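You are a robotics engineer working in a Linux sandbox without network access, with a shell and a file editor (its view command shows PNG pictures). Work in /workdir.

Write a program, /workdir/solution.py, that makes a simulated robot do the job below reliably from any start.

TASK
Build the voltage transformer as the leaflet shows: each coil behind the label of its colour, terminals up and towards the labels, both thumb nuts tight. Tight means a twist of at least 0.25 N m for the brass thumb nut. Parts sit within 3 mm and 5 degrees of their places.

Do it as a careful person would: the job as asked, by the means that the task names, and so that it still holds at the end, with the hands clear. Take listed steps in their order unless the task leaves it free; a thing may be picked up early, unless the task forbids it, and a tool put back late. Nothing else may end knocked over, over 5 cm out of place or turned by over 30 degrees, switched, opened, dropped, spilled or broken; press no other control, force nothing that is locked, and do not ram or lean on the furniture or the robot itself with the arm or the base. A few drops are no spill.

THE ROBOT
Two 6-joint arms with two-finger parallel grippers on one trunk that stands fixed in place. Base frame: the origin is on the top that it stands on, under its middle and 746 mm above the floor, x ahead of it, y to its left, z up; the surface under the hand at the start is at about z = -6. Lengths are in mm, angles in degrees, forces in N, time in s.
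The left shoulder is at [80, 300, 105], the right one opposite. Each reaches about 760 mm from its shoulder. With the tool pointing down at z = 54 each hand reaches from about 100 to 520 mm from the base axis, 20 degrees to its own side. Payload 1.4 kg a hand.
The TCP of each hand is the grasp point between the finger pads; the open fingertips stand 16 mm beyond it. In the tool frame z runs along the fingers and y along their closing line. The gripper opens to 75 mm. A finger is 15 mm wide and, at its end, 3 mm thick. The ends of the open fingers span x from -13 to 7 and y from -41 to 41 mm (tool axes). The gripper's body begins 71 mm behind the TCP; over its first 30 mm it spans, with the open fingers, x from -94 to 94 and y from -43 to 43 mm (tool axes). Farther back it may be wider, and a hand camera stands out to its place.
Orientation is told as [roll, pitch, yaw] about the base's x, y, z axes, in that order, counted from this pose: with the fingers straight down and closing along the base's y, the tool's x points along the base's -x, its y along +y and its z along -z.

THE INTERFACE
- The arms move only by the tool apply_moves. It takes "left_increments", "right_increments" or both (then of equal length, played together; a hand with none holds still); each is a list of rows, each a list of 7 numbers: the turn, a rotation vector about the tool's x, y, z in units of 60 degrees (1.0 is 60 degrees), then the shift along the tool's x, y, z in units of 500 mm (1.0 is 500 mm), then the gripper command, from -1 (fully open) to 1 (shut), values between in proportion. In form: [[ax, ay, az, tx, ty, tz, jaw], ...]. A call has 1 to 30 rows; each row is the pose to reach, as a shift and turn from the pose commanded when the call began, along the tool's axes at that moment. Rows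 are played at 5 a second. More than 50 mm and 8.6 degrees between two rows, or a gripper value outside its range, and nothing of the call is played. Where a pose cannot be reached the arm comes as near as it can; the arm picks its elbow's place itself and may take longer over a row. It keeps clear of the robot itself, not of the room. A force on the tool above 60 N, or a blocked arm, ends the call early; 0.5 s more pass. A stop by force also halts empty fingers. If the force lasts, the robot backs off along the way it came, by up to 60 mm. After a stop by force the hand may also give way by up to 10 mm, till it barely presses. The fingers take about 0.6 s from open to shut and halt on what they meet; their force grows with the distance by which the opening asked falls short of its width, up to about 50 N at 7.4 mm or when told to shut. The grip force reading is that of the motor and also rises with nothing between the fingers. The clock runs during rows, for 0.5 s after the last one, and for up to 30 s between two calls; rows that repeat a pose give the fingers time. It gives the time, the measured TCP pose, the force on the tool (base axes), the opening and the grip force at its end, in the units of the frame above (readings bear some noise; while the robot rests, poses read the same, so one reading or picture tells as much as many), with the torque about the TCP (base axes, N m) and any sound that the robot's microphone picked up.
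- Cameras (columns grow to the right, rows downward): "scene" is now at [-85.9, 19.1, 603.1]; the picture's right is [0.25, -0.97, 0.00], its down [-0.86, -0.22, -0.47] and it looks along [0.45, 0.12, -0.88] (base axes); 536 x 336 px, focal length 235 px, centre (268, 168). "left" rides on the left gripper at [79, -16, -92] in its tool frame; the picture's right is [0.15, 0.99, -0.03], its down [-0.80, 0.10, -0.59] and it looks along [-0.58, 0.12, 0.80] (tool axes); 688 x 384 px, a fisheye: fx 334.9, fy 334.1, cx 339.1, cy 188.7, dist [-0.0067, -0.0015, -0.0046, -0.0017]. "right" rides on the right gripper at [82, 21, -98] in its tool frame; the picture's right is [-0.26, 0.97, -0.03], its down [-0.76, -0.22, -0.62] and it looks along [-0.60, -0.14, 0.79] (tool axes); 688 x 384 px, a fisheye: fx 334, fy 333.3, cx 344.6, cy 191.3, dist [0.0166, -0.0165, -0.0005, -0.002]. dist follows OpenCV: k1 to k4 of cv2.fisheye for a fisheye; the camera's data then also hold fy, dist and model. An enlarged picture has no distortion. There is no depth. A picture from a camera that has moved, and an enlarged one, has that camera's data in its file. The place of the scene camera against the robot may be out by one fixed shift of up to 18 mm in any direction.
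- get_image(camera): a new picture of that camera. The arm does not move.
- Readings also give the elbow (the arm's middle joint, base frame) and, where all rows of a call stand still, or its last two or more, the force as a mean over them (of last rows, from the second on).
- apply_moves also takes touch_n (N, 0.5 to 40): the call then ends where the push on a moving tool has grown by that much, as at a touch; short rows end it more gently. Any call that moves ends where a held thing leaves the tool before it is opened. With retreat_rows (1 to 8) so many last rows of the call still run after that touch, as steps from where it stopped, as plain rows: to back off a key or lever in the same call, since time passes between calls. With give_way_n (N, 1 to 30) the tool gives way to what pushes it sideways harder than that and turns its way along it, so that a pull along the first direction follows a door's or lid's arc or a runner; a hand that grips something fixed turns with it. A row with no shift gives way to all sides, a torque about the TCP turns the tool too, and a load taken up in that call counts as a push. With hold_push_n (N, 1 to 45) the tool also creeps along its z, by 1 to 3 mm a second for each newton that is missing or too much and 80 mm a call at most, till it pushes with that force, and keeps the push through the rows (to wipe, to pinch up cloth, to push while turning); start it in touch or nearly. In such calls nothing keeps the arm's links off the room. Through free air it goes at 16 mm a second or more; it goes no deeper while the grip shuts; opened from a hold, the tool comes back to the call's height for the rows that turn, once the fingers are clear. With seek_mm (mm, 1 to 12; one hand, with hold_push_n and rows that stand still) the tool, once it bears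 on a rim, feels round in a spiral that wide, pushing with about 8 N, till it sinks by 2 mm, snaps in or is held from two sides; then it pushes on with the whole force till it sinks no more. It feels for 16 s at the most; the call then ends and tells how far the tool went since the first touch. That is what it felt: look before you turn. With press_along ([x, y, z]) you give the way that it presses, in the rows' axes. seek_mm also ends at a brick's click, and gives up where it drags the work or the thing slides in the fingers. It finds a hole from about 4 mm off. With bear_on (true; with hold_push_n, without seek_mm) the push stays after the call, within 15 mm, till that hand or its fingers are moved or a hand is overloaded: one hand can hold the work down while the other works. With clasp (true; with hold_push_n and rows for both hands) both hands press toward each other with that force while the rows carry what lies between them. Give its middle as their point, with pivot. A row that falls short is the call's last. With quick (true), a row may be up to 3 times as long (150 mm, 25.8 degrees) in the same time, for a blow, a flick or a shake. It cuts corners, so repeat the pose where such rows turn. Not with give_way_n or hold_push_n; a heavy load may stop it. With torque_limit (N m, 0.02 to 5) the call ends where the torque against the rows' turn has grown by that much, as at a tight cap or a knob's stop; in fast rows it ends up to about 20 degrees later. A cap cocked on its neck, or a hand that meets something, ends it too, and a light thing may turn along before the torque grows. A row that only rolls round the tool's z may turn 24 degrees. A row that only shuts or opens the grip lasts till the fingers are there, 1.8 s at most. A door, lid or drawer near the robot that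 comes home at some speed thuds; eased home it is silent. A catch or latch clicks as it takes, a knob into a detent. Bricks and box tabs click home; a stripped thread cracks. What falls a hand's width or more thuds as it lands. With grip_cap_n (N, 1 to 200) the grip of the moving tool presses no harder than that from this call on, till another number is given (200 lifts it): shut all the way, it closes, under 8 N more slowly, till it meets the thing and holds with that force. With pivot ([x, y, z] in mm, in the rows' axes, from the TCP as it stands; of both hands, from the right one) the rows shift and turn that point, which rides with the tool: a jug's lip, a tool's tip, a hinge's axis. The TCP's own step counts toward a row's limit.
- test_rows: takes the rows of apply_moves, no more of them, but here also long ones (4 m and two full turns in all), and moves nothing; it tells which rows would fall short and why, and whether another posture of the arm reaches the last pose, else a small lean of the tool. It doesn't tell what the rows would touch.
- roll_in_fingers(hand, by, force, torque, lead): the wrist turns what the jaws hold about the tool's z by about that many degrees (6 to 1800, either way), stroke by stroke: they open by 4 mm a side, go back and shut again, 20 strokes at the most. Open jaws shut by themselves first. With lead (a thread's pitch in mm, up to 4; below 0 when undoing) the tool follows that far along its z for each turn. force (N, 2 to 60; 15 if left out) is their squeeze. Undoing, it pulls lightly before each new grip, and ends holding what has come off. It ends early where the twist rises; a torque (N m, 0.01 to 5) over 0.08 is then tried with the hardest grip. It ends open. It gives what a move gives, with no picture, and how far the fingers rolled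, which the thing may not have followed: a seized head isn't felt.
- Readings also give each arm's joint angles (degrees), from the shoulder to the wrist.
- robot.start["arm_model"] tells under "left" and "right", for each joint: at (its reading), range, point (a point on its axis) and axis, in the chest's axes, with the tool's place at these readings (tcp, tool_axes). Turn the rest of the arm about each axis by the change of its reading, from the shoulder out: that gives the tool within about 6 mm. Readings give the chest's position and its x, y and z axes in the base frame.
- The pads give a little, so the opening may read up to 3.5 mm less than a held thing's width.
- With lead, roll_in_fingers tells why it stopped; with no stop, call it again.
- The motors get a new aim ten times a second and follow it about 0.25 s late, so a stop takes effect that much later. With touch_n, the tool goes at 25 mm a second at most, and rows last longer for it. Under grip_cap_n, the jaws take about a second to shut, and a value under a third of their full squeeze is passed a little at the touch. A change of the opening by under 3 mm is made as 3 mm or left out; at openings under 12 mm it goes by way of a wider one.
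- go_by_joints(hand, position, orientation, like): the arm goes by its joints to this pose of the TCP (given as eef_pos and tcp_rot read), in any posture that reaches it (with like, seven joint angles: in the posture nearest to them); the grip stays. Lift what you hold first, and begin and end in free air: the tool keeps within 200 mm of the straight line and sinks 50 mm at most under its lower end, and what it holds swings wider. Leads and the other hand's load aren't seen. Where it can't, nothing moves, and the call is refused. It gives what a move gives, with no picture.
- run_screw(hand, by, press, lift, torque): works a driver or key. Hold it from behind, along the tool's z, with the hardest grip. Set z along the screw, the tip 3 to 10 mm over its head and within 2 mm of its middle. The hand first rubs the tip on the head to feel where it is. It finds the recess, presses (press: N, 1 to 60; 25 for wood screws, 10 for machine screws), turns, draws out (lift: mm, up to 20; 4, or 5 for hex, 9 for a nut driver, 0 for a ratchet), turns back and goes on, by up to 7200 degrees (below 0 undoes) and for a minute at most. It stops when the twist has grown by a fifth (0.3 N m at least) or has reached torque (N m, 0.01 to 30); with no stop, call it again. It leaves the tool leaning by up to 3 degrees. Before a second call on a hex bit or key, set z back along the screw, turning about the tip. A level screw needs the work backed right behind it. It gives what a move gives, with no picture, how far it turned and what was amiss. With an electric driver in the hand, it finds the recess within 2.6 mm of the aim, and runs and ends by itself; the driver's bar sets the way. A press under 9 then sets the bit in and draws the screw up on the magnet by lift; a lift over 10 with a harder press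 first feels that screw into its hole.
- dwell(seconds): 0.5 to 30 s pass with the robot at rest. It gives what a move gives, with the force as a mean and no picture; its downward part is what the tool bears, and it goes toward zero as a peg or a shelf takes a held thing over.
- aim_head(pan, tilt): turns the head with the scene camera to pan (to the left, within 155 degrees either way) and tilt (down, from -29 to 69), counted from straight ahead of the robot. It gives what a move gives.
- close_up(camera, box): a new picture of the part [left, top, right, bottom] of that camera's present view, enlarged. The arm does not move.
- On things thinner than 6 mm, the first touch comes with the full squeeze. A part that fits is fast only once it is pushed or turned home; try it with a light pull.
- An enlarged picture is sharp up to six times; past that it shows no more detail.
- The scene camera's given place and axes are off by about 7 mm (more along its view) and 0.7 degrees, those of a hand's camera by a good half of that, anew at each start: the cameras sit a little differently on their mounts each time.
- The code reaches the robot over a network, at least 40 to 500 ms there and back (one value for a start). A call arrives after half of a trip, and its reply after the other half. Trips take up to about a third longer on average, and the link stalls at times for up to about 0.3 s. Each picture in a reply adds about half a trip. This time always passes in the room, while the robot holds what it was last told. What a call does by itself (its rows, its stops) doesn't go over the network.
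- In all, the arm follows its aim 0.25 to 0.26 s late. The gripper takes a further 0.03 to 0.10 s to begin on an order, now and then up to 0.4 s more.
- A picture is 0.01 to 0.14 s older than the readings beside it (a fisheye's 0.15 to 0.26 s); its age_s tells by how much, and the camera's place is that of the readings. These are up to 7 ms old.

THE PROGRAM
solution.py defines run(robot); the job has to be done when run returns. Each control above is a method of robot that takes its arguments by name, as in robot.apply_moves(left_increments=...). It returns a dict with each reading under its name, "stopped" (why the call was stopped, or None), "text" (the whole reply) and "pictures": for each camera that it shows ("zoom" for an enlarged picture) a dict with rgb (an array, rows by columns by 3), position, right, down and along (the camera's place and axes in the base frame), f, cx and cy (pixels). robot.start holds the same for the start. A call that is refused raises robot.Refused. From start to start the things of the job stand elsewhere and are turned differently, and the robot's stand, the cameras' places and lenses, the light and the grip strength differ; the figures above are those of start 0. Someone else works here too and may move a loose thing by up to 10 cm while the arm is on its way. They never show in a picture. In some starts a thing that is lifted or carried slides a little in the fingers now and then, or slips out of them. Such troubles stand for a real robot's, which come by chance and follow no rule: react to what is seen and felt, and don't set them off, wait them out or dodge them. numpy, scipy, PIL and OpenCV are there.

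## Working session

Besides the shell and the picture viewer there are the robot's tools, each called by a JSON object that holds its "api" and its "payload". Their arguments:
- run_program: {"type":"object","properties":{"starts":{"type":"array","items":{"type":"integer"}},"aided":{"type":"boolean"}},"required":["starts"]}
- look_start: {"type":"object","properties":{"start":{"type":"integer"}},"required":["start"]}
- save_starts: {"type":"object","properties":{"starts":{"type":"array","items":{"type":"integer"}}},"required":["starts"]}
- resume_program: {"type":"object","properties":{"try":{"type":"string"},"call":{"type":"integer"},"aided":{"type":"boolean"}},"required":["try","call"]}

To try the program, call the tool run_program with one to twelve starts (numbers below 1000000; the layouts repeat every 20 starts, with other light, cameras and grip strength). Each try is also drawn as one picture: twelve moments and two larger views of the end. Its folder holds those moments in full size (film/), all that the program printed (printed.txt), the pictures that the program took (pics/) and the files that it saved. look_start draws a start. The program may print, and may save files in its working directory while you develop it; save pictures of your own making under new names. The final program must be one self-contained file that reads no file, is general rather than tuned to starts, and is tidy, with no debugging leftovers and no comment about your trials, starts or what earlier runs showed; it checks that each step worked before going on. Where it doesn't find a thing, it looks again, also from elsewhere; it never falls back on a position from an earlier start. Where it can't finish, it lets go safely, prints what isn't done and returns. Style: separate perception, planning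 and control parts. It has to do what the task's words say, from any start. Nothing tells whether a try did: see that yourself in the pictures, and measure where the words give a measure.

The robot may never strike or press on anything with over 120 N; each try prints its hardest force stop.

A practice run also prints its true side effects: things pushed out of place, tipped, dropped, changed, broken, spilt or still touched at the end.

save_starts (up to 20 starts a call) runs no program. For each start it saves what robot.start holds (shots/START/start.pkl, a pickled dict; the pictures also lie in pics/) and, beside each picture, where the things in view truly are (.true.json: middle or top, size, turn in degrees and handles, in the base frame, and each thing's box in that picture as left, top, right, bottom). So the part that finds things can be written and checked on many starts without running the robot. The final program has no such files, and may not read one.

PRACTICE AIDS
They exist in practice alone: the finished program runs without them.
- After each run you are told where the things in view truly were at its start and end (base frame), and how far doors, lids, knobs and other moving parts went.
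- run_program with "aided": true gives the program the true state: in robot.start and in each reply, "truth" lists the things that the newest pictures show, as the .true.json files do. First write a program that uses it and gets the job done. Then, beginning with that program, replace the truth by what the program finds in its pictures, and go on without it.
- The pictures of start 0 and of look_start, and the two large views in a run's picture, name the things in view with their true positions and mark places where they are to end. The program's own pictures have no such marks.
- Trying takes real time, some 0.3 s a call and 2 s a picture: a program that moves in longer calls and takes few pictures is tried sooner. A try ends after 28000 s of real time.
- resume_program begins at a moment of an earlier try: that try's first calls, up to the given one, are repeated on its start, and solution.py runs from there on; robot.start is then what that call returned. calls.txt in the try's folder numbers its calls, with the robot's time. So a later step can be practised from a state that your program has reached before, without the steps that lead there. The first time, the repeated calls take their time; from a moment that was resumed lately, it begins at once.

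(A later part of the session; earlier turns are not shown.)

View /tmp/m.png

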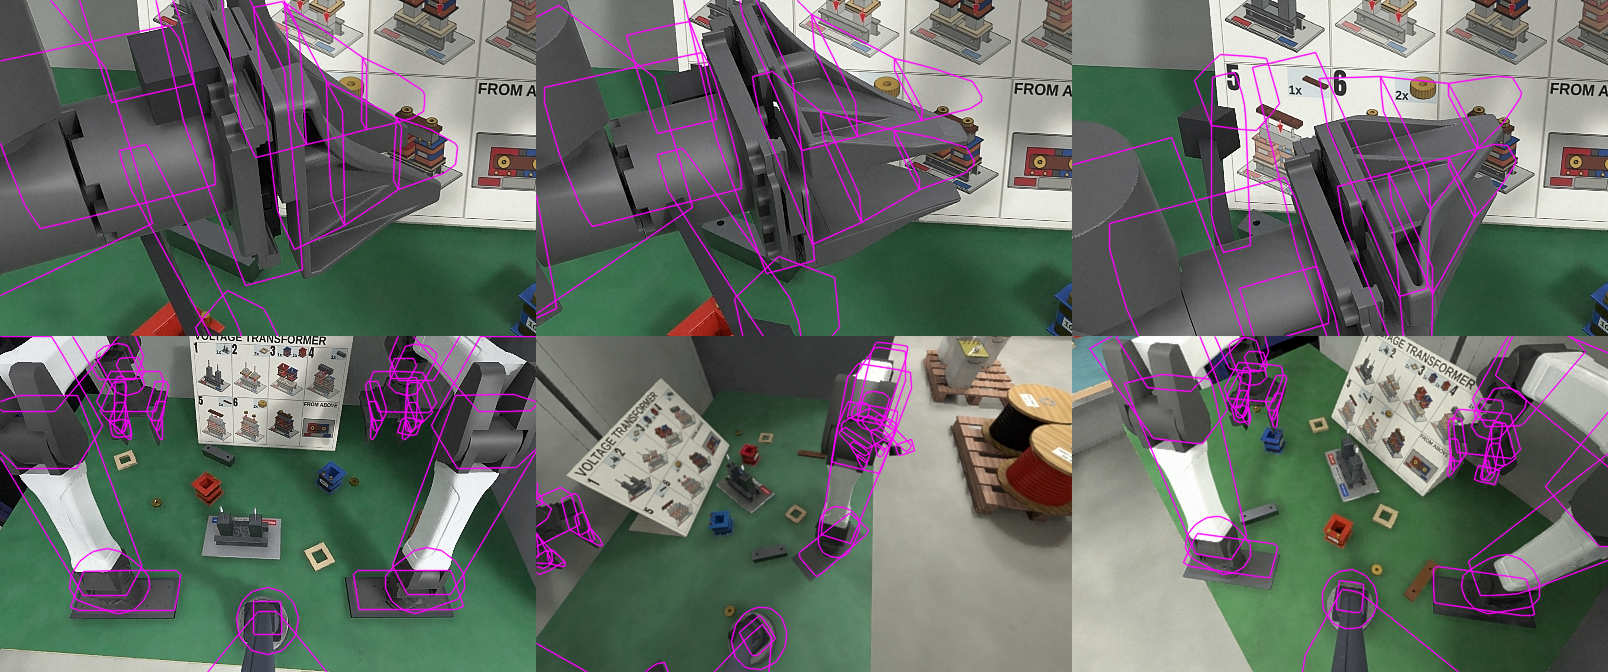

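```bash
cd /workdir && ls -la . src exp runs && cat src/a_geometry.py src/b_parts.py
```

```text
.:
total 48
drwxr-xr-x  8 agent agent 4096 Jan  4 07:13 .
drwxr-xr-x 22 root  root  4096 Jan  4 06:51 ..
drwxr-xr-x  2 agent agent 4096 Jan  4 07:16 exp
-rw-r--r--  1 agent agent  407 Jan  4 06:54 mont.py
drwxr-xr-x  2 agent agent 4096 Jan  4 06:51 pics
drwxr-xr-x 18 agent agent 4096 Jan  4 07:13 runs
drwxr-xr-x 40 agent agent 4096 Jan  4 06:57 shots
-rw-r--r--  1 agent agent 4948 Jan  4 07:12 solution.py
drwxr-xr-x  2 agent agent 4096 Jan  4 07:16 src
drwxr-xr-x  3 agent agent 4096 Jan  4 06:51 start0

exp:
total 56
drwxr-xr-x 2 agent agent 4096 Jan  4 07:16 .
drwxr-xr-x 8 agent agent 4096 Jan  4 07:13 ..
-rw-r--r-- 1 agent agent 4420 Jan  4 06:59 base.py
-rw-r--r-- 1 agent agent 2946 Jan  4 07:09 cal.py
-rw-r--r-- 1 agent agent 5544 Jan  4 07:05 dims.py
-rw-r--r-- 1 agent agent 3753 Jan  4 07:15 dims2.py
-rw-r--r-- 1 agent agent  770 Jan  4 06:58 e1.py
-rw-r--r-- 1 agent agent 2321 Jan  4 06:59 e2.py
-rw-r--r-- 1 agent agent 2769 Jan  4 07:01 e3.py
-rw-r--r-- 1 agent agent 1194 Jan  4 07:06 e4.py
-rw-r--r-- 1 agent agent  528 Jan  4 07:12 e5.py
-rw-r--r-- 1 agent agent  831 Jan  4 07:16 lib.py

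runs:
total 72
drwxr-xr-x 18 agent agent 4096 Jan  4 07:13 .
drwxr-xr-x  8 agent agent 4096 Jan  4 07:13 ..
drwxr-xr-x  4 agent agent 4096 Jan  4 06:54 002_start11
drwxr-xr-x  4 agent agent 4096 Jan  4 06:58 004_start11
drwxr-xr-x  4 agent agent 4096 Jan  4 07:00 005_start11
drwxr-xr-x  4 agent agent 4096 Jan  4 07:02 006_start11
drwxr-xr-x  4 agent agent 4096 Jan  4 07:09 007_start31
drwxr-xr-x  4 agent agent 4096 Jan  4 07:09 007_start6
drwxr-xr-x  4 agent agent 4096 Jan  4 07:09 007_start7
drwxr-xr-x  4 agent agent 4096 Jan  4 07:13 008_start0
drwxr-xr-x  4 agent agent 4096 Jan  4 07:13 008_start10
drwxr-xr-x  4 agent agent 4096 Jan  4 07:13 008_start12
drwxr-xr-x  4 agent agent 4096 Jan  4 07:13 008_start16
drwxr-xr-x  4 agent agent 4096 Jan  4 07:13 008_start31
drwxr-xr-x  4 agent agent 4096 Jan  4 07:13 008_start5
drwxr-xr-x  4 agent agent 4096 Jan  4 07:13 008_start6
drwxr-xr-x  4 agent agent 4096 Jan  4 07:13 008_start7
drwxr-xr-x  4 agent agent 4096 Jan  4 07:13 008_start9

src:
total 40
drwxr-xr-x 2 agent agent  4096 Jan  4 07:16 .
drwxr-xr-x 8 agent agent  4096 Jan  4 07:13 ..
-rw-r--r-- 1 agent agent 10106 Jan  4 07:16 a_geometry.py
-rw-r--r-- 1 agent agent  2830 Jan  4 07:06 b_parts.py
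-rw-r--r-- 1 agent agent  5178 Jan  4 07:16 c_arm.py
-rw-r--r-- 1 agent agent  8078 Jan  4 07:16 d_vision.py
"""Builds the voltage transformer: collars, coils, yoke, clamp bar and thumb nuts, in that order.

Lengths are in mm and angles in degrees. A pose is a 4 x 4 matrix, and a twist is a small change
of pose: a rotation vector followed by a shift.
"""
import functools
import itertools
import math
from dataclasses import dataclass, field

import cv2
import numpy as np
from scipy.spatial import ConvexHull
from scipy.spatial.transform import Rotation

# ======================================================================================
# Geometry
# ======================================================================================

X, Y, Z = np.eye(3)
norm = np.linalg.norm


def shift(x=0.0, y=0.0, z=0.0):
    pose = np.eye(4)
    pose[:3, 3] = x, y, z
    return pose


def turn(vector):
    """The pose that turns by a rotation vector."""
    pose = np.eye(4)
    pose[:3, :3] = cv2.Rodrigues(np.radians(np.asarray(vector, float)))[0]
    return pose


def inverse(pose):
    result = np.eye(4)
    result[:3, :3] = pose[:3, :3].T
    result[:3, 3] = -pose[:3, 3] @ pose[:3, :3]
    return result


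def carry(pose, points):
    return np.asarray(points, float) @ pose[:3, :3].T + pose[:3, 3]


def from_twist(twist):
    pose = turn(twist[:3])
    pose[:3, 3] = twist[3:]
    return pose


def to_twist(pose):
    return np.r_[Rotation.from_matrix(pose[:3, :3]).as_rotvec(degrees=True), pose[:3, 3]]


def blend(start, end, share):
    return start @ from_twist(share * to_twist(inverse(start) @ end))


def unit(vectors):
    return vectors / np.maximum(norm(vectors, axis=-1, keepdims=True), 1e-9)


def angle_between(a, b):
    return math.degrees(math.atan2(norm(np.cross(a, b)), np.dot(a, b)))


def heading(vector):
    return math.degrees(math.atan2(vector[1], vector[0]))


def pieces(length, step):
    return max(1, math.ceil(length / step - 1e-6))


class Solid:
    """A convex body, given by its corners."""

    def __init__(self, corners):
        self.corners = np.array(corners, float)
        self.planes = np.unique(ConvexHull(self.corners).equations.round(5), axis=0)

    @classmethod
    def box(cls, xs, ys, zs):
        return cls(list(itertools.product(xs, ys, zs)))

    @classmethod
    def drum(cls, x, y, radius, zs, sides=12):
        angles = np.arange(sides) * 2 * math.pi / sides
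        return cls([(x + radius * math.cos(a), y + radius * math.sin(a), z)
                    for a in angles for z in zs])

    def moved(self, pose):
        return Solid(carry(pose, self.corners))

    def ribs(self, step):
        """Points along all edges."""
        touching = np.abs(self.planes[:, :3] @ self.corners.T + self.planes[:, 3:]) < 1e-2
        shared = touching.T.astype(int) @ touching.astype(int)
        ends = [(self.corners[i], self.corners[j]) for i, j in np.argwhere(np.triu(shared, 1) > 1)]
        return np.vstack([self.corners]
                         + [np.linspace(a, b, pieces(norm(b - a), step) + 1)[1:-1] for a, b in ends])

    def hides(self, points, eye, margin):
        """Whether the body, grown by the margin, lies between each point and the eye."""
        near = self.planes[:, :3] @ points.T + self.planes[:, 3:] - margin
        far = (self.planes[:, :3] @ eye + self.planes[:, 3] - margin)[:, None]
        crossing = near / np.where(np.abs(near - far) < 1e-9, 1e-9, near - far)
        enters = np.where(near > 0, np.where(far > 0, 2.0, crossing), 0.0).max(axis=0)
        leaves = np.where((near <= 0) & (far > 0), crossing, 1.0).min(axis=0)
        return enters < leaves


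class Body:
    """Solids that move together, made ready for distance checks."""

    def __init__(self, solids, step=5.0):
        self.solids = solids
        self.points = np.vstack([solid.ribs(step) for solid in solids])
        self.planes = np.vstack([solid.planes for solid in solids])
        self.firsts = np.cumsum([0] + [len(solid.planes) for solid in solids[:-1]])
        self.low, self.high = self.points.min(axis=0), self.points.max(axis=0)
        self.middle = (self.low + self.high) / 2
        self.radius = norm(self.points - self.middle, axis=1).max()

    def gap_to_points(self, points, far):
        points = points[((points > self.low - far) & (points < self.high + far)).all(axis=1)]
        if not len(points):
            return far
        heights = self.planes[:, :3] @ points.T + self.planes[:, 3:]
        return min(far, np.maximum.reduceat(heights, self.firsts).min())

    def gap(self, pose, other, other_pose, far):
        """A lower bound of the distance between two bodies, cut off at far."""
        relative = inverse(pose) @ other_pose
        if norm(carry(relative, other.middle) - self.middle) > self.radius + other.radius + far:
            return far
        return min(self.gap_to_points(carry(relative, other.points), far),
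                   other.gap_to_points(carry(inverse(relative), self.points), far))


# A face beside a level edge, by the outward and the upward part of its normal.
TOP, BOTTOM, WALL, INNER_WALL, SLOPE = (0, 1), (0, -1), (1, 0), (-1, 0), (0.707, 0.707)


class Shape:
    """A rigid thing: the solids that fill it and points on the edges that a camera sees."""

    def __init__(self, step):
        self.step = step
        self.solids = []
        self.edges = np.zeros((0, 13))  # point, direction, both faces' normals, bevel
        self.pins = np.zeros((0, 4))  # point on an upright axis, radius

    def line(self, start, end, face, other_face, bevel=0.0):
        start, end = np.array(start, float), np.array(end, float)
        count = pieces(norm(end - start), self.step)
        rows = [np.r_[start + (end - start) * (k + 0.75) / (count + 0.5), unit(end - start),
                      face, other_face, bevel] for k in range(count)]
        self.edges = np.vstack([self.edges, rows])

    def outline(self, xs, ys, z, faces=(TOP, TOP), bevel=0.0):
        """A level rectangle between two faces."""
        for sign, x, y in zip((-1, 1), xs, ys):
            for start, end, out in (((x, ys[0], z), (x, ys[1], z), sign * X),
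                                    ((xs[0], y, z), (xs[1], y, z), sign * Y)):
                self.line(start, end, *(a * out + b * Z for a, b in faces), bevel)

    def circle(self, x, y, z, radius, faces=(TOP, TOP), bevel=0.0, count=16):
        """A level circle between two faces."""
        angles = np.arange(count) * 2 * math.pi / count
        rows = [np.r_[radius * out + (x, y, z), np.cross(Z, out),
                      np.ravel([a * out + b * Z for a, b in faces]), bevel]
                for out in np.c_[np.cos(angles), np.sin(angles), np.zeros(count)]]
        self.edges = np.vstack([self.edges, rows])

    def uprights(self, xs, ys, zs, bevel=0.0):
        for (i, x), (j, y) in itertools.product(zip((-1, 1), xs), zip((-1, 1), ys)):
            self.line((x, y, zs[0]), (x, y, zs[1]), i * X, j * Y, bevel)

    def block(self, xs, ys, zs, bevel):
        self.solids.append(Solid.box(xs, ys, zs))
        self.outline(xs, ys, zs[1], (TOP, WALL), bevel)
        self.outline(xs, ys, zs[0], (BOTTOM, WALL), bevel)
        if zs[1] - zs[0] > 5:
            self.uprights(xs, ys, zs, bevel)

    def chamfered_block(self, xs, ys, zs, chamfer):
        inner_xs, inner_ys = ((low + chamfer, high - chamfer) for low, high in (xs, ys))
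        shoulder = zs[1] - chamfer
        self.solids.append(Solid([*itertools.product(xs, ys, (zs[0], shoulder)),
                                  *itertools.product(inner_xs, inner_ys, zs[1:])]))
        self.outline(inner_xs, inner_ys, zs[1], (TOP, SLOPE))
        self.outline(xs, ys, shoulder, (SLOPE, WALL))

    def pin(self, x, y, radius, zs):
        self.solids.append(Solid.drum(x, y, radius, zs))
        heights = np.linspace(zs[0] + 1.5, zs[1] - 1.5, pieces(zs[1] - zs[0], 0.7 * self.step))
        self.pins = np.vstack([self.pins, [(x, y, z, radius) for z in heights]])

    def joined(self, other, pose):
        """This shape with another one standing upright on it at the pose."""
        shape = Shape(self.step)
        shape.solids = self.solids + [solid.moved(pose) for solid in other.solids]
        turned = [other.edges[:, k:k + 3] @ pose[:3, :3].T for k in (3, 6, 9)]
        moved = np.hstack([carry(pose, other.edges[:, :3]), *turned, other.edges[:, 12:]])
        shape.edges = np.vstack([self.edges, moved])
        shape.pins = np.vstack([self.pins, np.c_[carry(pose, other.pins[:, :3]), other.pins[:, 3]]])
        return shape

    def body(self):
        return Body(self.solids)

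    def seen_from(self, eye):
        """Points on the edges in sight, the edges' directions and how unsharp they are."""
        point, direction, first, second = (self.edges[:, k:k + 3] for k in (0, 3, 6, 9))
        bevel = self.edges[:, 12]
        sight = unit(eye - point)
        a, b = (first * sight).sum(axis=1), (second * sight).sum(axis=1)
        crease = (a > 0) & (b > 0)
        share = np.where(crease, 0.5 + 0.3 * np.abs(first[:, 2]), (a > b) == (a + b > 0))[:, None]
        point = point - bevel[:, None] * (share * first + (1 - share) * second)
        facing = np.maximum(a, b) > 0.05
        probes = self.edges[facing, :3] + 0.1 * (first + second)[facing]

        axis, radius = self.pins[:, :3], self.pins[:, 3:]
        level = (eye - axis) * (1, 1, 0)
        lean = np.minimum(radius / np.maximum(norm(level, axis=1, keepdims=True), 1e-6), 1.0)
        flanks = np.vstack([axis + radius * (lean * unit(level) + side * np.sqrt(1 - lean ** 2)
                                             * np.cross(Z, unit(level))) for side in (-1, 1)])
        points = np.vstack([point[facing], flanks])
        directions = np.vstack([direction[facing], np.tile(Z, (len(flanks), 1))])
        blurs = np.r_[np.where(crease, 0.6, 0.15)[facing] * bevel[facing], np.zeros(len(flanks))]
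        probes = np.vstack([probes, flanks])
        free = np.ones(len(points), bool)
        for solid in self.solids:
            free[free] = ~solid.hides(probes[free], eye, -0.05)
        return points[free], directions[free], blurs[free]


# ======================================================================================
# The things of the job. Each has its origin under its middle, with z up. The core's labels and
# a coil's terminals are on the -y side.
# ======================================================================================

LIMB_X = 35.0
RAIL_TOP, LIMB_TOP, STUD_TOP = 38.9, 102.0, 150.0
COLLAR_HEIGHT, COIL_HEIGHT, YOKE_HEIGHT, BAR_HEIGHT, NUT_HEIGHT = 9.0, 52.0, 26.0, 9.0, 13.0
LABEL_XS, LABEL_YS, LABEL_Z = (38.0, 82.0), (-49.0, -33.0), 10.5
TERMINAL = np.array([13.0, -22.2, 62.2])
THREAD_PITCH = 1.0


def both(half):
    return -half, half


def core_shape():
    shape = Shape(4.0)
    shape.chamfered_block(both(95), both(55), (0, 10.3), 2.05)
    shape.solids.append(Solid.box(both(49), both(14), (10, RAIL_TOP)))
    for side in (-1, 1):
        shape.block(both(63.1), sorted((side * 14, side * 28.1)), (36.4, RAIL_TOP), 0.4)
        shape.block(both(63.1), sorted((side * 14, side * 27.0)), (10.3, 12.7), 0.4)
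        shape.solids.append(Solid.box(both(63), sorted((side * 14, side * 16.5)), (10, RAIL_TOP)))
        xs = (side * LIMB_X - 14, side * LIMB_X + 14)
        shape.chamfered_block(xs, both(14), (RAIL_TOP, LIMB_TOP), 1.8)
        shape.uprights(xs, both(14), (RAIL_TOP, LIMB_TOP - 2))
        shape.pin(side * LIMB_X, 0, 2.88, (LIMB_TOP, STUD_TOP))
        shape.circle(side * LIMB_X, 0, STUD_TOP, 2.88, (TOP, WALL), 0.8, 8)
        shape.outline(sorted(side * x for x in LABEL_XS), LABEL_YS, LABEL_Z)
    return shape


def collar_shape():
    shape = Shape(2.5)
    shape.block(both(27), both(27), (0, COLLAR_HEIGHT), 0.65)
    shape.outline(both(14.6), both(14.6), COLLAR_HEIGHT, (TOP, INNER_WALL), 0.65)
    return shape


def coil_shape():
    shape = Shape(3.0)
    shape.block(both(28), both(28), (0, 3), 0.6)
    shape.block(both(28), both(28), (COIL_HEIGHT - 3, COIL_HEIGHT), 0.6)
    shape.outline(both(14.55), both(14.55), COIL_HEIGHT, (TOP, INNER_WALL), 0.6)
    shape.solids.append(Solid.box(both(26), both(26), (2, COIL_HEIGHT - 2)))
    for x, y, z in (TERMINAL, TERMINAL * (-1, 1, 1)):
        shape.solids.append(Solid.drum(x, y, 3.5, (COIL_HEIGHT, z), 8))
        shape.circle(x, y, z, 3.5, count=10)
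    return shape


def beam_shape(half_length, half_width, height):
    shape = Shape(3.0)
    shape.block(both(half_length), both(half_width), (0, height), 0.35)
    for x in both(LIMB_X):
        shape.circle(x, 0, height, 3.5, (TOP, INNER_WALL), 0.3)
    return shape


def nut_shape():
    shape = Shape(1.8)
    shape.pin(0, 0, 12.8, (3.0, NUT_HEIGHT))
    shape.solids.append(Solid.drum(0, 0, 7, (0, 3), 8))
    shape.circle(0, 0, NUT_HEIGHT, 12.05, count=56)
    shape.circle(0, 0, NUT_HEIGHT, 4.1, count=20)
    shape.circle(0, 0, 3.1, 12.8, (BOTTOM, WALL), 0.8, 32)
    return shape
```

```bash
cd /workdir && cat src/c_arm.py src/d_vision.py
```

```text
# ======================================================================================
# The robot's build. Joint angles are counted alike for both arms: base, shoulder, elbow, wrist
# pitch, wrist swing and roll, all zero with the upper arm upright and the tool pointing down.
# ======================================================================================

SIDES = {"left": 1, "right": -1}
DOWN = turn(180 * Y)
UPPER_ARM, FOREARM, WRIST_DROP = 264.0, (245.0, 0.0, 60.0), 74.0
TOOL_OFFSET = np.array([44.0, 0.0, 166.3])
JOINT_LOW = np.array([-148.0, -88.0, -68.0, -178.0, -80.0, -118.0])
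JOINT_HIGH = np.array([148.0, 118.0, 85.0, -2.0, 80.0, 118.0])
FULL_OPENING = 75.0
PAD = np.array([(7, 10), (4.5, 16.3), (-6, 16.3), (-18.3, 2.7), (-29.5, -14), (7, -14)])  # x, z


def arm_root(side):
    return np.array([60.0, 300.0 * SIDES[side], 105.0])


def read_joints(reading, side):
    base, shoulder, _, elbow, pitch, swing, roll = reading[side + "_joint angles"]
    sign = SIDES[side]
    return np.array([-sign * base, shoulder, elbow - 90, pitch - 90, sign * (swing - 90), sign * roll])


def read_tool(reading, side):
    pose = shift(*reading[side + "_eef_pos"])
    pose[:3, :3] = Rotation.from_euler("xyz", reading[side + "_tcp_rot"], degrees=True).as_matrix()
    return pose @ DOWN


def link_poses(joints):
    """The poses of upper arm, forearm, wrist and tool, from the arm's root."""
    upper = turn(joints[0] * Z) @ shift(20) @ turn(joints[1] * Y)
    fore = upper @ shift(z=UPPER_ARM) @ turn(joints[2] * Y)
    wrist = fore @ shift(*FOREARM) @ turn(joints[3] * Y) @ shift(z=-WRIST_DROP)
    tool = wrist @ turn(joints[4] * X) @ turn(joints[5] * Z) @ DOWN @ shift(*TOOL_OFFSET)
    return np.array([upper, fore, wrist, tool])


def solve_joints(tools):
    """The joint angles for tool poses given from the arm's root, whatever their limits."""
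    wrist = tools[..., :3, 3] - tools[..., :3, :3] @ TOOL_OFFSET
    base = np.arctan2(wrist[..., 1], wrist[..., 0])
    cos, sin = np.cos(base)[..., None], np.sin(base)[..., None]
    axes = tools[..., :3, :3] * (-1, 1, -1)
    ahead = cos * axes[..., 0, :] + sin * axes[..., 1, :]
    aside = cos * axes[..., 1, :] - sin * axes[..., 0, :]
    lean = np.arctan2(ahead[..., 2], axes[..., 2, 2])
    swing = -np.arcsin(np.clip(aside[..., 2], -1, 1))
    roll = np.arctan2(aside[..., 0], aside[..., 1])
    out = np.hypot(wrist[..., 0], wrist[..., 1]) - 20 + WRIST_DROP * np.sin(lean)
    up = wrist[..., 2] + WRIST_DROP * np.cos(lean)
    fore = norm(FOREARM)
    bend = np.arccos(np.clip((out ** 2 + up ** 2 - UPPER_ARM ** 2 - fore ** 2)
                             / (2 * UPPER_ARM * fore), -1, 1))
    shoulder = np.arctan2(out, up) - np.arctan2(fore * np.sin(bend), UPPER_ARM + fore * np.cos(bend))
    elbow = bend - math.atan2(FOREARM[0], FOREARM[2])
    return np.degrees(np.stack([base, shoulder, elbow, lean - shoulder - elbow, swing, roll], axis=-1))


def joint_room(joints):
    """How far the joints are from the nearest limit."""
    return np.minimum(joints - JOINT_LOW, JOINT_HIGH - joints).min(axis=-1)


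LINK_BODIES = [
    Body([Solid.box(both(36), both(40), (-36, UPPER_ARM + 36))], 20),
    Body([Solid.box((-36, 60), both(40), (-36, 92)), Solid.box((0, 278), both(33), (28, 92))], 20),
    Body([Solid.box((-32, 45), both(35), (-32, WRIST_DROP + 32))], 15),
]
ARM_FOOT = Body([Solid.box(both(38), both(102), (-115, -85)), Solid.drum(0, 0, 50, (-85, 20))], 20)
MAST = Body([Solid.drum(0, 0, 62, (-10, 22)), Solid.box(both(26), both(26), (0, 60)),
             Solid([(x + lean, y, z) for x in both(18) for y in both(18)
                    for lean, z in ((0, 0), (-105, 540))])], 20)


@functools.lru_cache(maxsize=None)
def finger_body(opening):
    """Both fingers, in the tool's frame."""
    slices = [PAD, [(7, -14), (-29.5, -14), (-56, -45), (7, -45)],
              [(7, -45), (-56, -45), (-94, -60), (-94, -71), (7, -71)]]
    return Body([Solid([(x, side * (opening / 2 + back * np.interp(z, (-60, -14, 17), (25, 6.3, 2.8))), z)
                        for x, z in outline for back in (0, 1)])
                 for side in (-1, 1) for outline in slices], 6)


def palm_body(mount):
    """The gripper behind the fingers and the camera at its mount, in the tool's frame."""
    camera = Solid.box(both(13), both(13), (-26, 2)).moved(mount)
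    ends = [carry(mount, (0, 0, -18)), np.array([-20, 0, -125])]
    bracket = Solid([end + corner for end in ends for corner in itertools.product(*[both(6)] * 3)])
    return Body([Solid.box((-94, 7), both(56), (-97, -71)), Solid.drum(-44, 0, 32, (-170, -97), 8),
                 Solid.box((-95, -70), both(20), (-128, -97)), camera, bracket], 8)


def fingertip_shape():
    """The outline of the open fingers as the hand's own camera sees it."""
    shape = Shape(1.2)
    outline = [(-39.1, 0, -28), (-18.3, 0, 2.7), (-6, 0, 16.6), (4.5, 0.3, 16.6), (4.5, 2.8, 16.6),
               (7, 6.3, -13.6), (7, 8.8, -20)]
    for side in (-1, 1):
        points = [(x, side * (FULL_OPENING / 2 + y), z) for x, y, z in outline]
        for start, end in zip(points, points[1:]):
            shape.line(start, end, X, X)
    return shape


# ======================================================================================
# Perception: fitting a shape to the edges in a picture
# ======================================================================================

def camera_pose(picture):
    left, _, right = np.linalg.svd(
        np.column_stack([picture["right"], picture["down"], picture["along"]]))
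    pose = shift(*picture["position"])
    pose[:3, :3] = left @ right
    return pose


class View:
    """A picture without distortion. Points are given in the camera's frame."""

    def __init__(self, picture):
        self.rgb = np.asarray(picture["rgb"], np.float32)
        self.focal = picture["f"]
        self.centre = np.array([picture["cx"], picture["cy"]]) - 0.5
        self.size = np.array(self.rgb.shape[1::-1])
        self.told_pose = camera_pose(picture)
        self.smooth = cv2.GaussianBlur(self.rgb, (0, 0), 0.7)

    def project(self, points):
        return self.focal * points[..., :2] / np.maximum(points[..., 2:], 1.0) + self.centre

    def holds(self, pixels, border=2):
        return ((pixels >= border) & (pixels <= self.size - 1 - border)).all(axis=-1)

    @staticmethod
    def sample(image, pixels):
        return cv2.remap(image, pixels.astype(np.float32), None, cv2.INTER_LINEAR,
                         borderMode=cv2.BORDER_REPLICATE)

    def edge_field(self, scale):
        """In the shrunk picture: each edge's doubled angle as a vector of length up to one."""
        small = cv2.resize(self.rgb, None, fx=scale, fy=scale, interpolation=cv2.INTER_AREA)
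        small = 100 * np.log(cv2.GaussianBlur(small, (0, 0), 0.8) + 60)
        dx, dy = (cv2.Sobel(small, cv2.CV_32F, *order, scale=0.125) for order in ((1, 0), (0, 1)))
        xx, yy, xy = (dx * dx).sum(axis=2), (dy * dy).sum(axis=2), (dx * dy).sum(axis=2)
        return np.dstack([xx - yy, 2 * xy]) / (xx + yy + 9.0)[..., None]

    def edges_across(self, pixels, normals, reach):
        """Along each normal: the offsets of the colour steps there, and their strengths."""
        offsets = np.arange(-reach - 2, reach + 3)
        spots = pixels[:, None] + offsets[None, :, None] * normals[:, None]
        along = (normals[:, ::-1] * (1, -1))[:, None]
        profile = np.mean([self.sample(self.smooth, spots + k * along) for k in (-3, -1.5, 0, 1.5, 3)],
                          axis=0)
        slope = norm(profile[:, 2:] - profile[:, :-2], axis=2) / 2
        before, here, after = slope[:, :-2], slope[:, 1:-1], slope[:, 2:]
        floor = np.clip(3.5 * np.percentile(slope, 15), 1.2, 3.5)
        peak = (here > before) & (here >= after) & (here > floor)
        peak &= here > 0.3 * cv2.dilate(here, np.ones((1, 7), np.uint8))
        fine = 0.5 * (before - after) / np.minimum(before - 2 * here + after, -1e-6)
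        return offsets[2:-2] + np.where(peak, fine, 0.0), np.where(peak, here, 0.0)


@dataclass
class Fit:
    pose: np.ndarray  # of the thing, in the camera's frame
    information: np.ndarray  # inverse covariance of a twist of that pose, by the picture alone
    support: float  # share of the expected edge points that were found
    count: int  # number of edge points expected


class Tracker:
    """Fits one shape to one view. Screens are (body, pose, margin) that may hide it."""

    def __init__(self, view, shape, screens=()):
        self.view, self.shape, self.screens = view, shape, screens

    def unhidden(self, points):
        free = (points[:, 2] > 20) & self.view.holds(self.view.project(points), 4)
        rays = unit(points)
        for body, pose, margin in self.screens:
            near = free & (norm(np.cross(rays, carry(pose, body.middle)), axis=1)
                           < body.radius + 2 * margin)
            if near.any():
                back = inverse(pose)
                local = carry(back, points[near])
                free[near] = ~np.any([solid.hides(local, back[:3, 3], margin)
                                      for solid in body.solids], axis=0)
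        return free

    def expect(self, pose):
        """The pixels of the edge points in sight, their normals, their spread in pixels and how
        they move along their normals with a twist of the pose."""
        local, directions, blurs = self.shape.seen_from(inverse(pose)[:3, 3])
        keep = self.unhidden(carry(pose, local))
        local, directions, blurs = local[keep], directions[keep] @ pose[:3, :3].T, blurs[keep]
        points = carry(pose, local)
        pixels = self.view.project(points)
        tangents = self.view.project(points + directions) - pixels
        zoom = self.view.focal / points[:, 2]
        normals = unit(tangents)[:, ::-1] * (1, -1)
        pull = np.c_[normals, -(normals * points[:, :2]).sum(axis=1) / points[:, 2]]
        pull = zoom[:, None] * pull @ pose[:3, :3]
        slopes = np.c_[np.radians(np.cross(local, pull)), pull]
        spread = np.hypot(0.4, zoom * np.hypot(0.06, blurs))
        keep = norm(tangents, axis=1) > 0.25 * zoom
        return pixels[keep], normals[keep], spread[keep], slopes[keep]

    def search(self, poses, reach, keep=3):
        """Slides each pose across the picture by up to reach mm; gives the best matches."""
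        middle = self.shape.edges[:, :3].mean(axis=0)
        zoom = self.view.focal / carry(poses[0], middle)[2]
        scale = min(1.0, 1 / (0.45 * self.shape.step * zoom))
        span = math.ceil(reach * zoom * scale)
        edge_field = np.pad(self.view.edge_field(scale), ((span + 1,) * 2, (span + 1,) * 2, (0, 0)))
        found = []
        for pose in poses:
            pixels, normals, _, _ = self.expect(pose)
            if len(pixels) < 12:
                continue
            cells = np.round((pixels + 0.5) * scale - 0.5).astype(int) + 1
            low, high = cells.min(axis=0), cells.max(axis=0) + 1
            pattern = np.zeros((*(high - low)[::-1], 2), np.float32)
            doubled = np.c_[normals[:, 0] ** 2 - normals[:, 1] ** 2, 2 * normals.prod(axis=1)]
            np.add.at(pattern, tuple((cells - low).T[::-1]), doubled)
            window = edge_field[low[1]:high[1] + 2 * span, low[0]:high[0] + 2 * span]
            _, score, _, spot = cv2.minMaxLoc(cv2.matchTemplate(window, pattern, cv2.TM_CCORR))
            slide = (np.array(spot) - span) / scale * carry(pose, middle)[2] / self.view.focal
            found.append((score / (len(pixels) + 10), shift(*slide) @ pose))
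        return [pose for _, pose in sorted(found, key=lambda item: -item[0])[:keep]]

    def refine(self, pose, expected, covariance, widths=(2.0, 1.4, 1.0, 0.6, 0.3, 0.15, 0, 0)):
        """Draws the pose onto the nearest edges, from widths (mm) away, held by what is expected."""
        prior = np.linalg.inv(covariance)
        fit = Fit(pose, np.zeros((6, 6)), 0.0, 0)
        for width in widths:
            pixels, normals, spread, slopes = self.expect(pose)
            if len(pixels) < 12:
                return Fit(pose, np.zeros((6, 6)), 0.0, len(pixels))
            spread = np.hypot(spread, width * self.view.focal / norm(pose[:3, 3]))
            offsets, strengths = self.view.edges_across(
                pixels, normals, int(3 + 2.5 * np.percentile(spread, 80)))
            worth = strengths / (strengths + 6.0)
            away = to_twist(inverse(expected) @ pose)
            change, rows = np.zeros(6), np.arange(len(pixels))
            for _ in range(4):
                misses = (offsets - (slopes @ change)[:, None]) / spread[:, None]
                merit = worth / (1 + misses ** 2 / 4) ** 2
                best = merit.argmax(axis=1)
                weighted = slopes.T * merit[rows, best] / spread ** 2 / 4
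                information = weighted @ slopes
                change = np.linalg.solve(information + prior,
                                         weighted @ offsets[rows, best] - prior @ away)
            pose = pose @ from_twist(change)
            hits = (strengths[rows, best] > 0) & (np.abs(misses[rows, best]) < 2.2)
            fit = Fit(pose, information, hits.mean(), len(pixels))
        return fit
```

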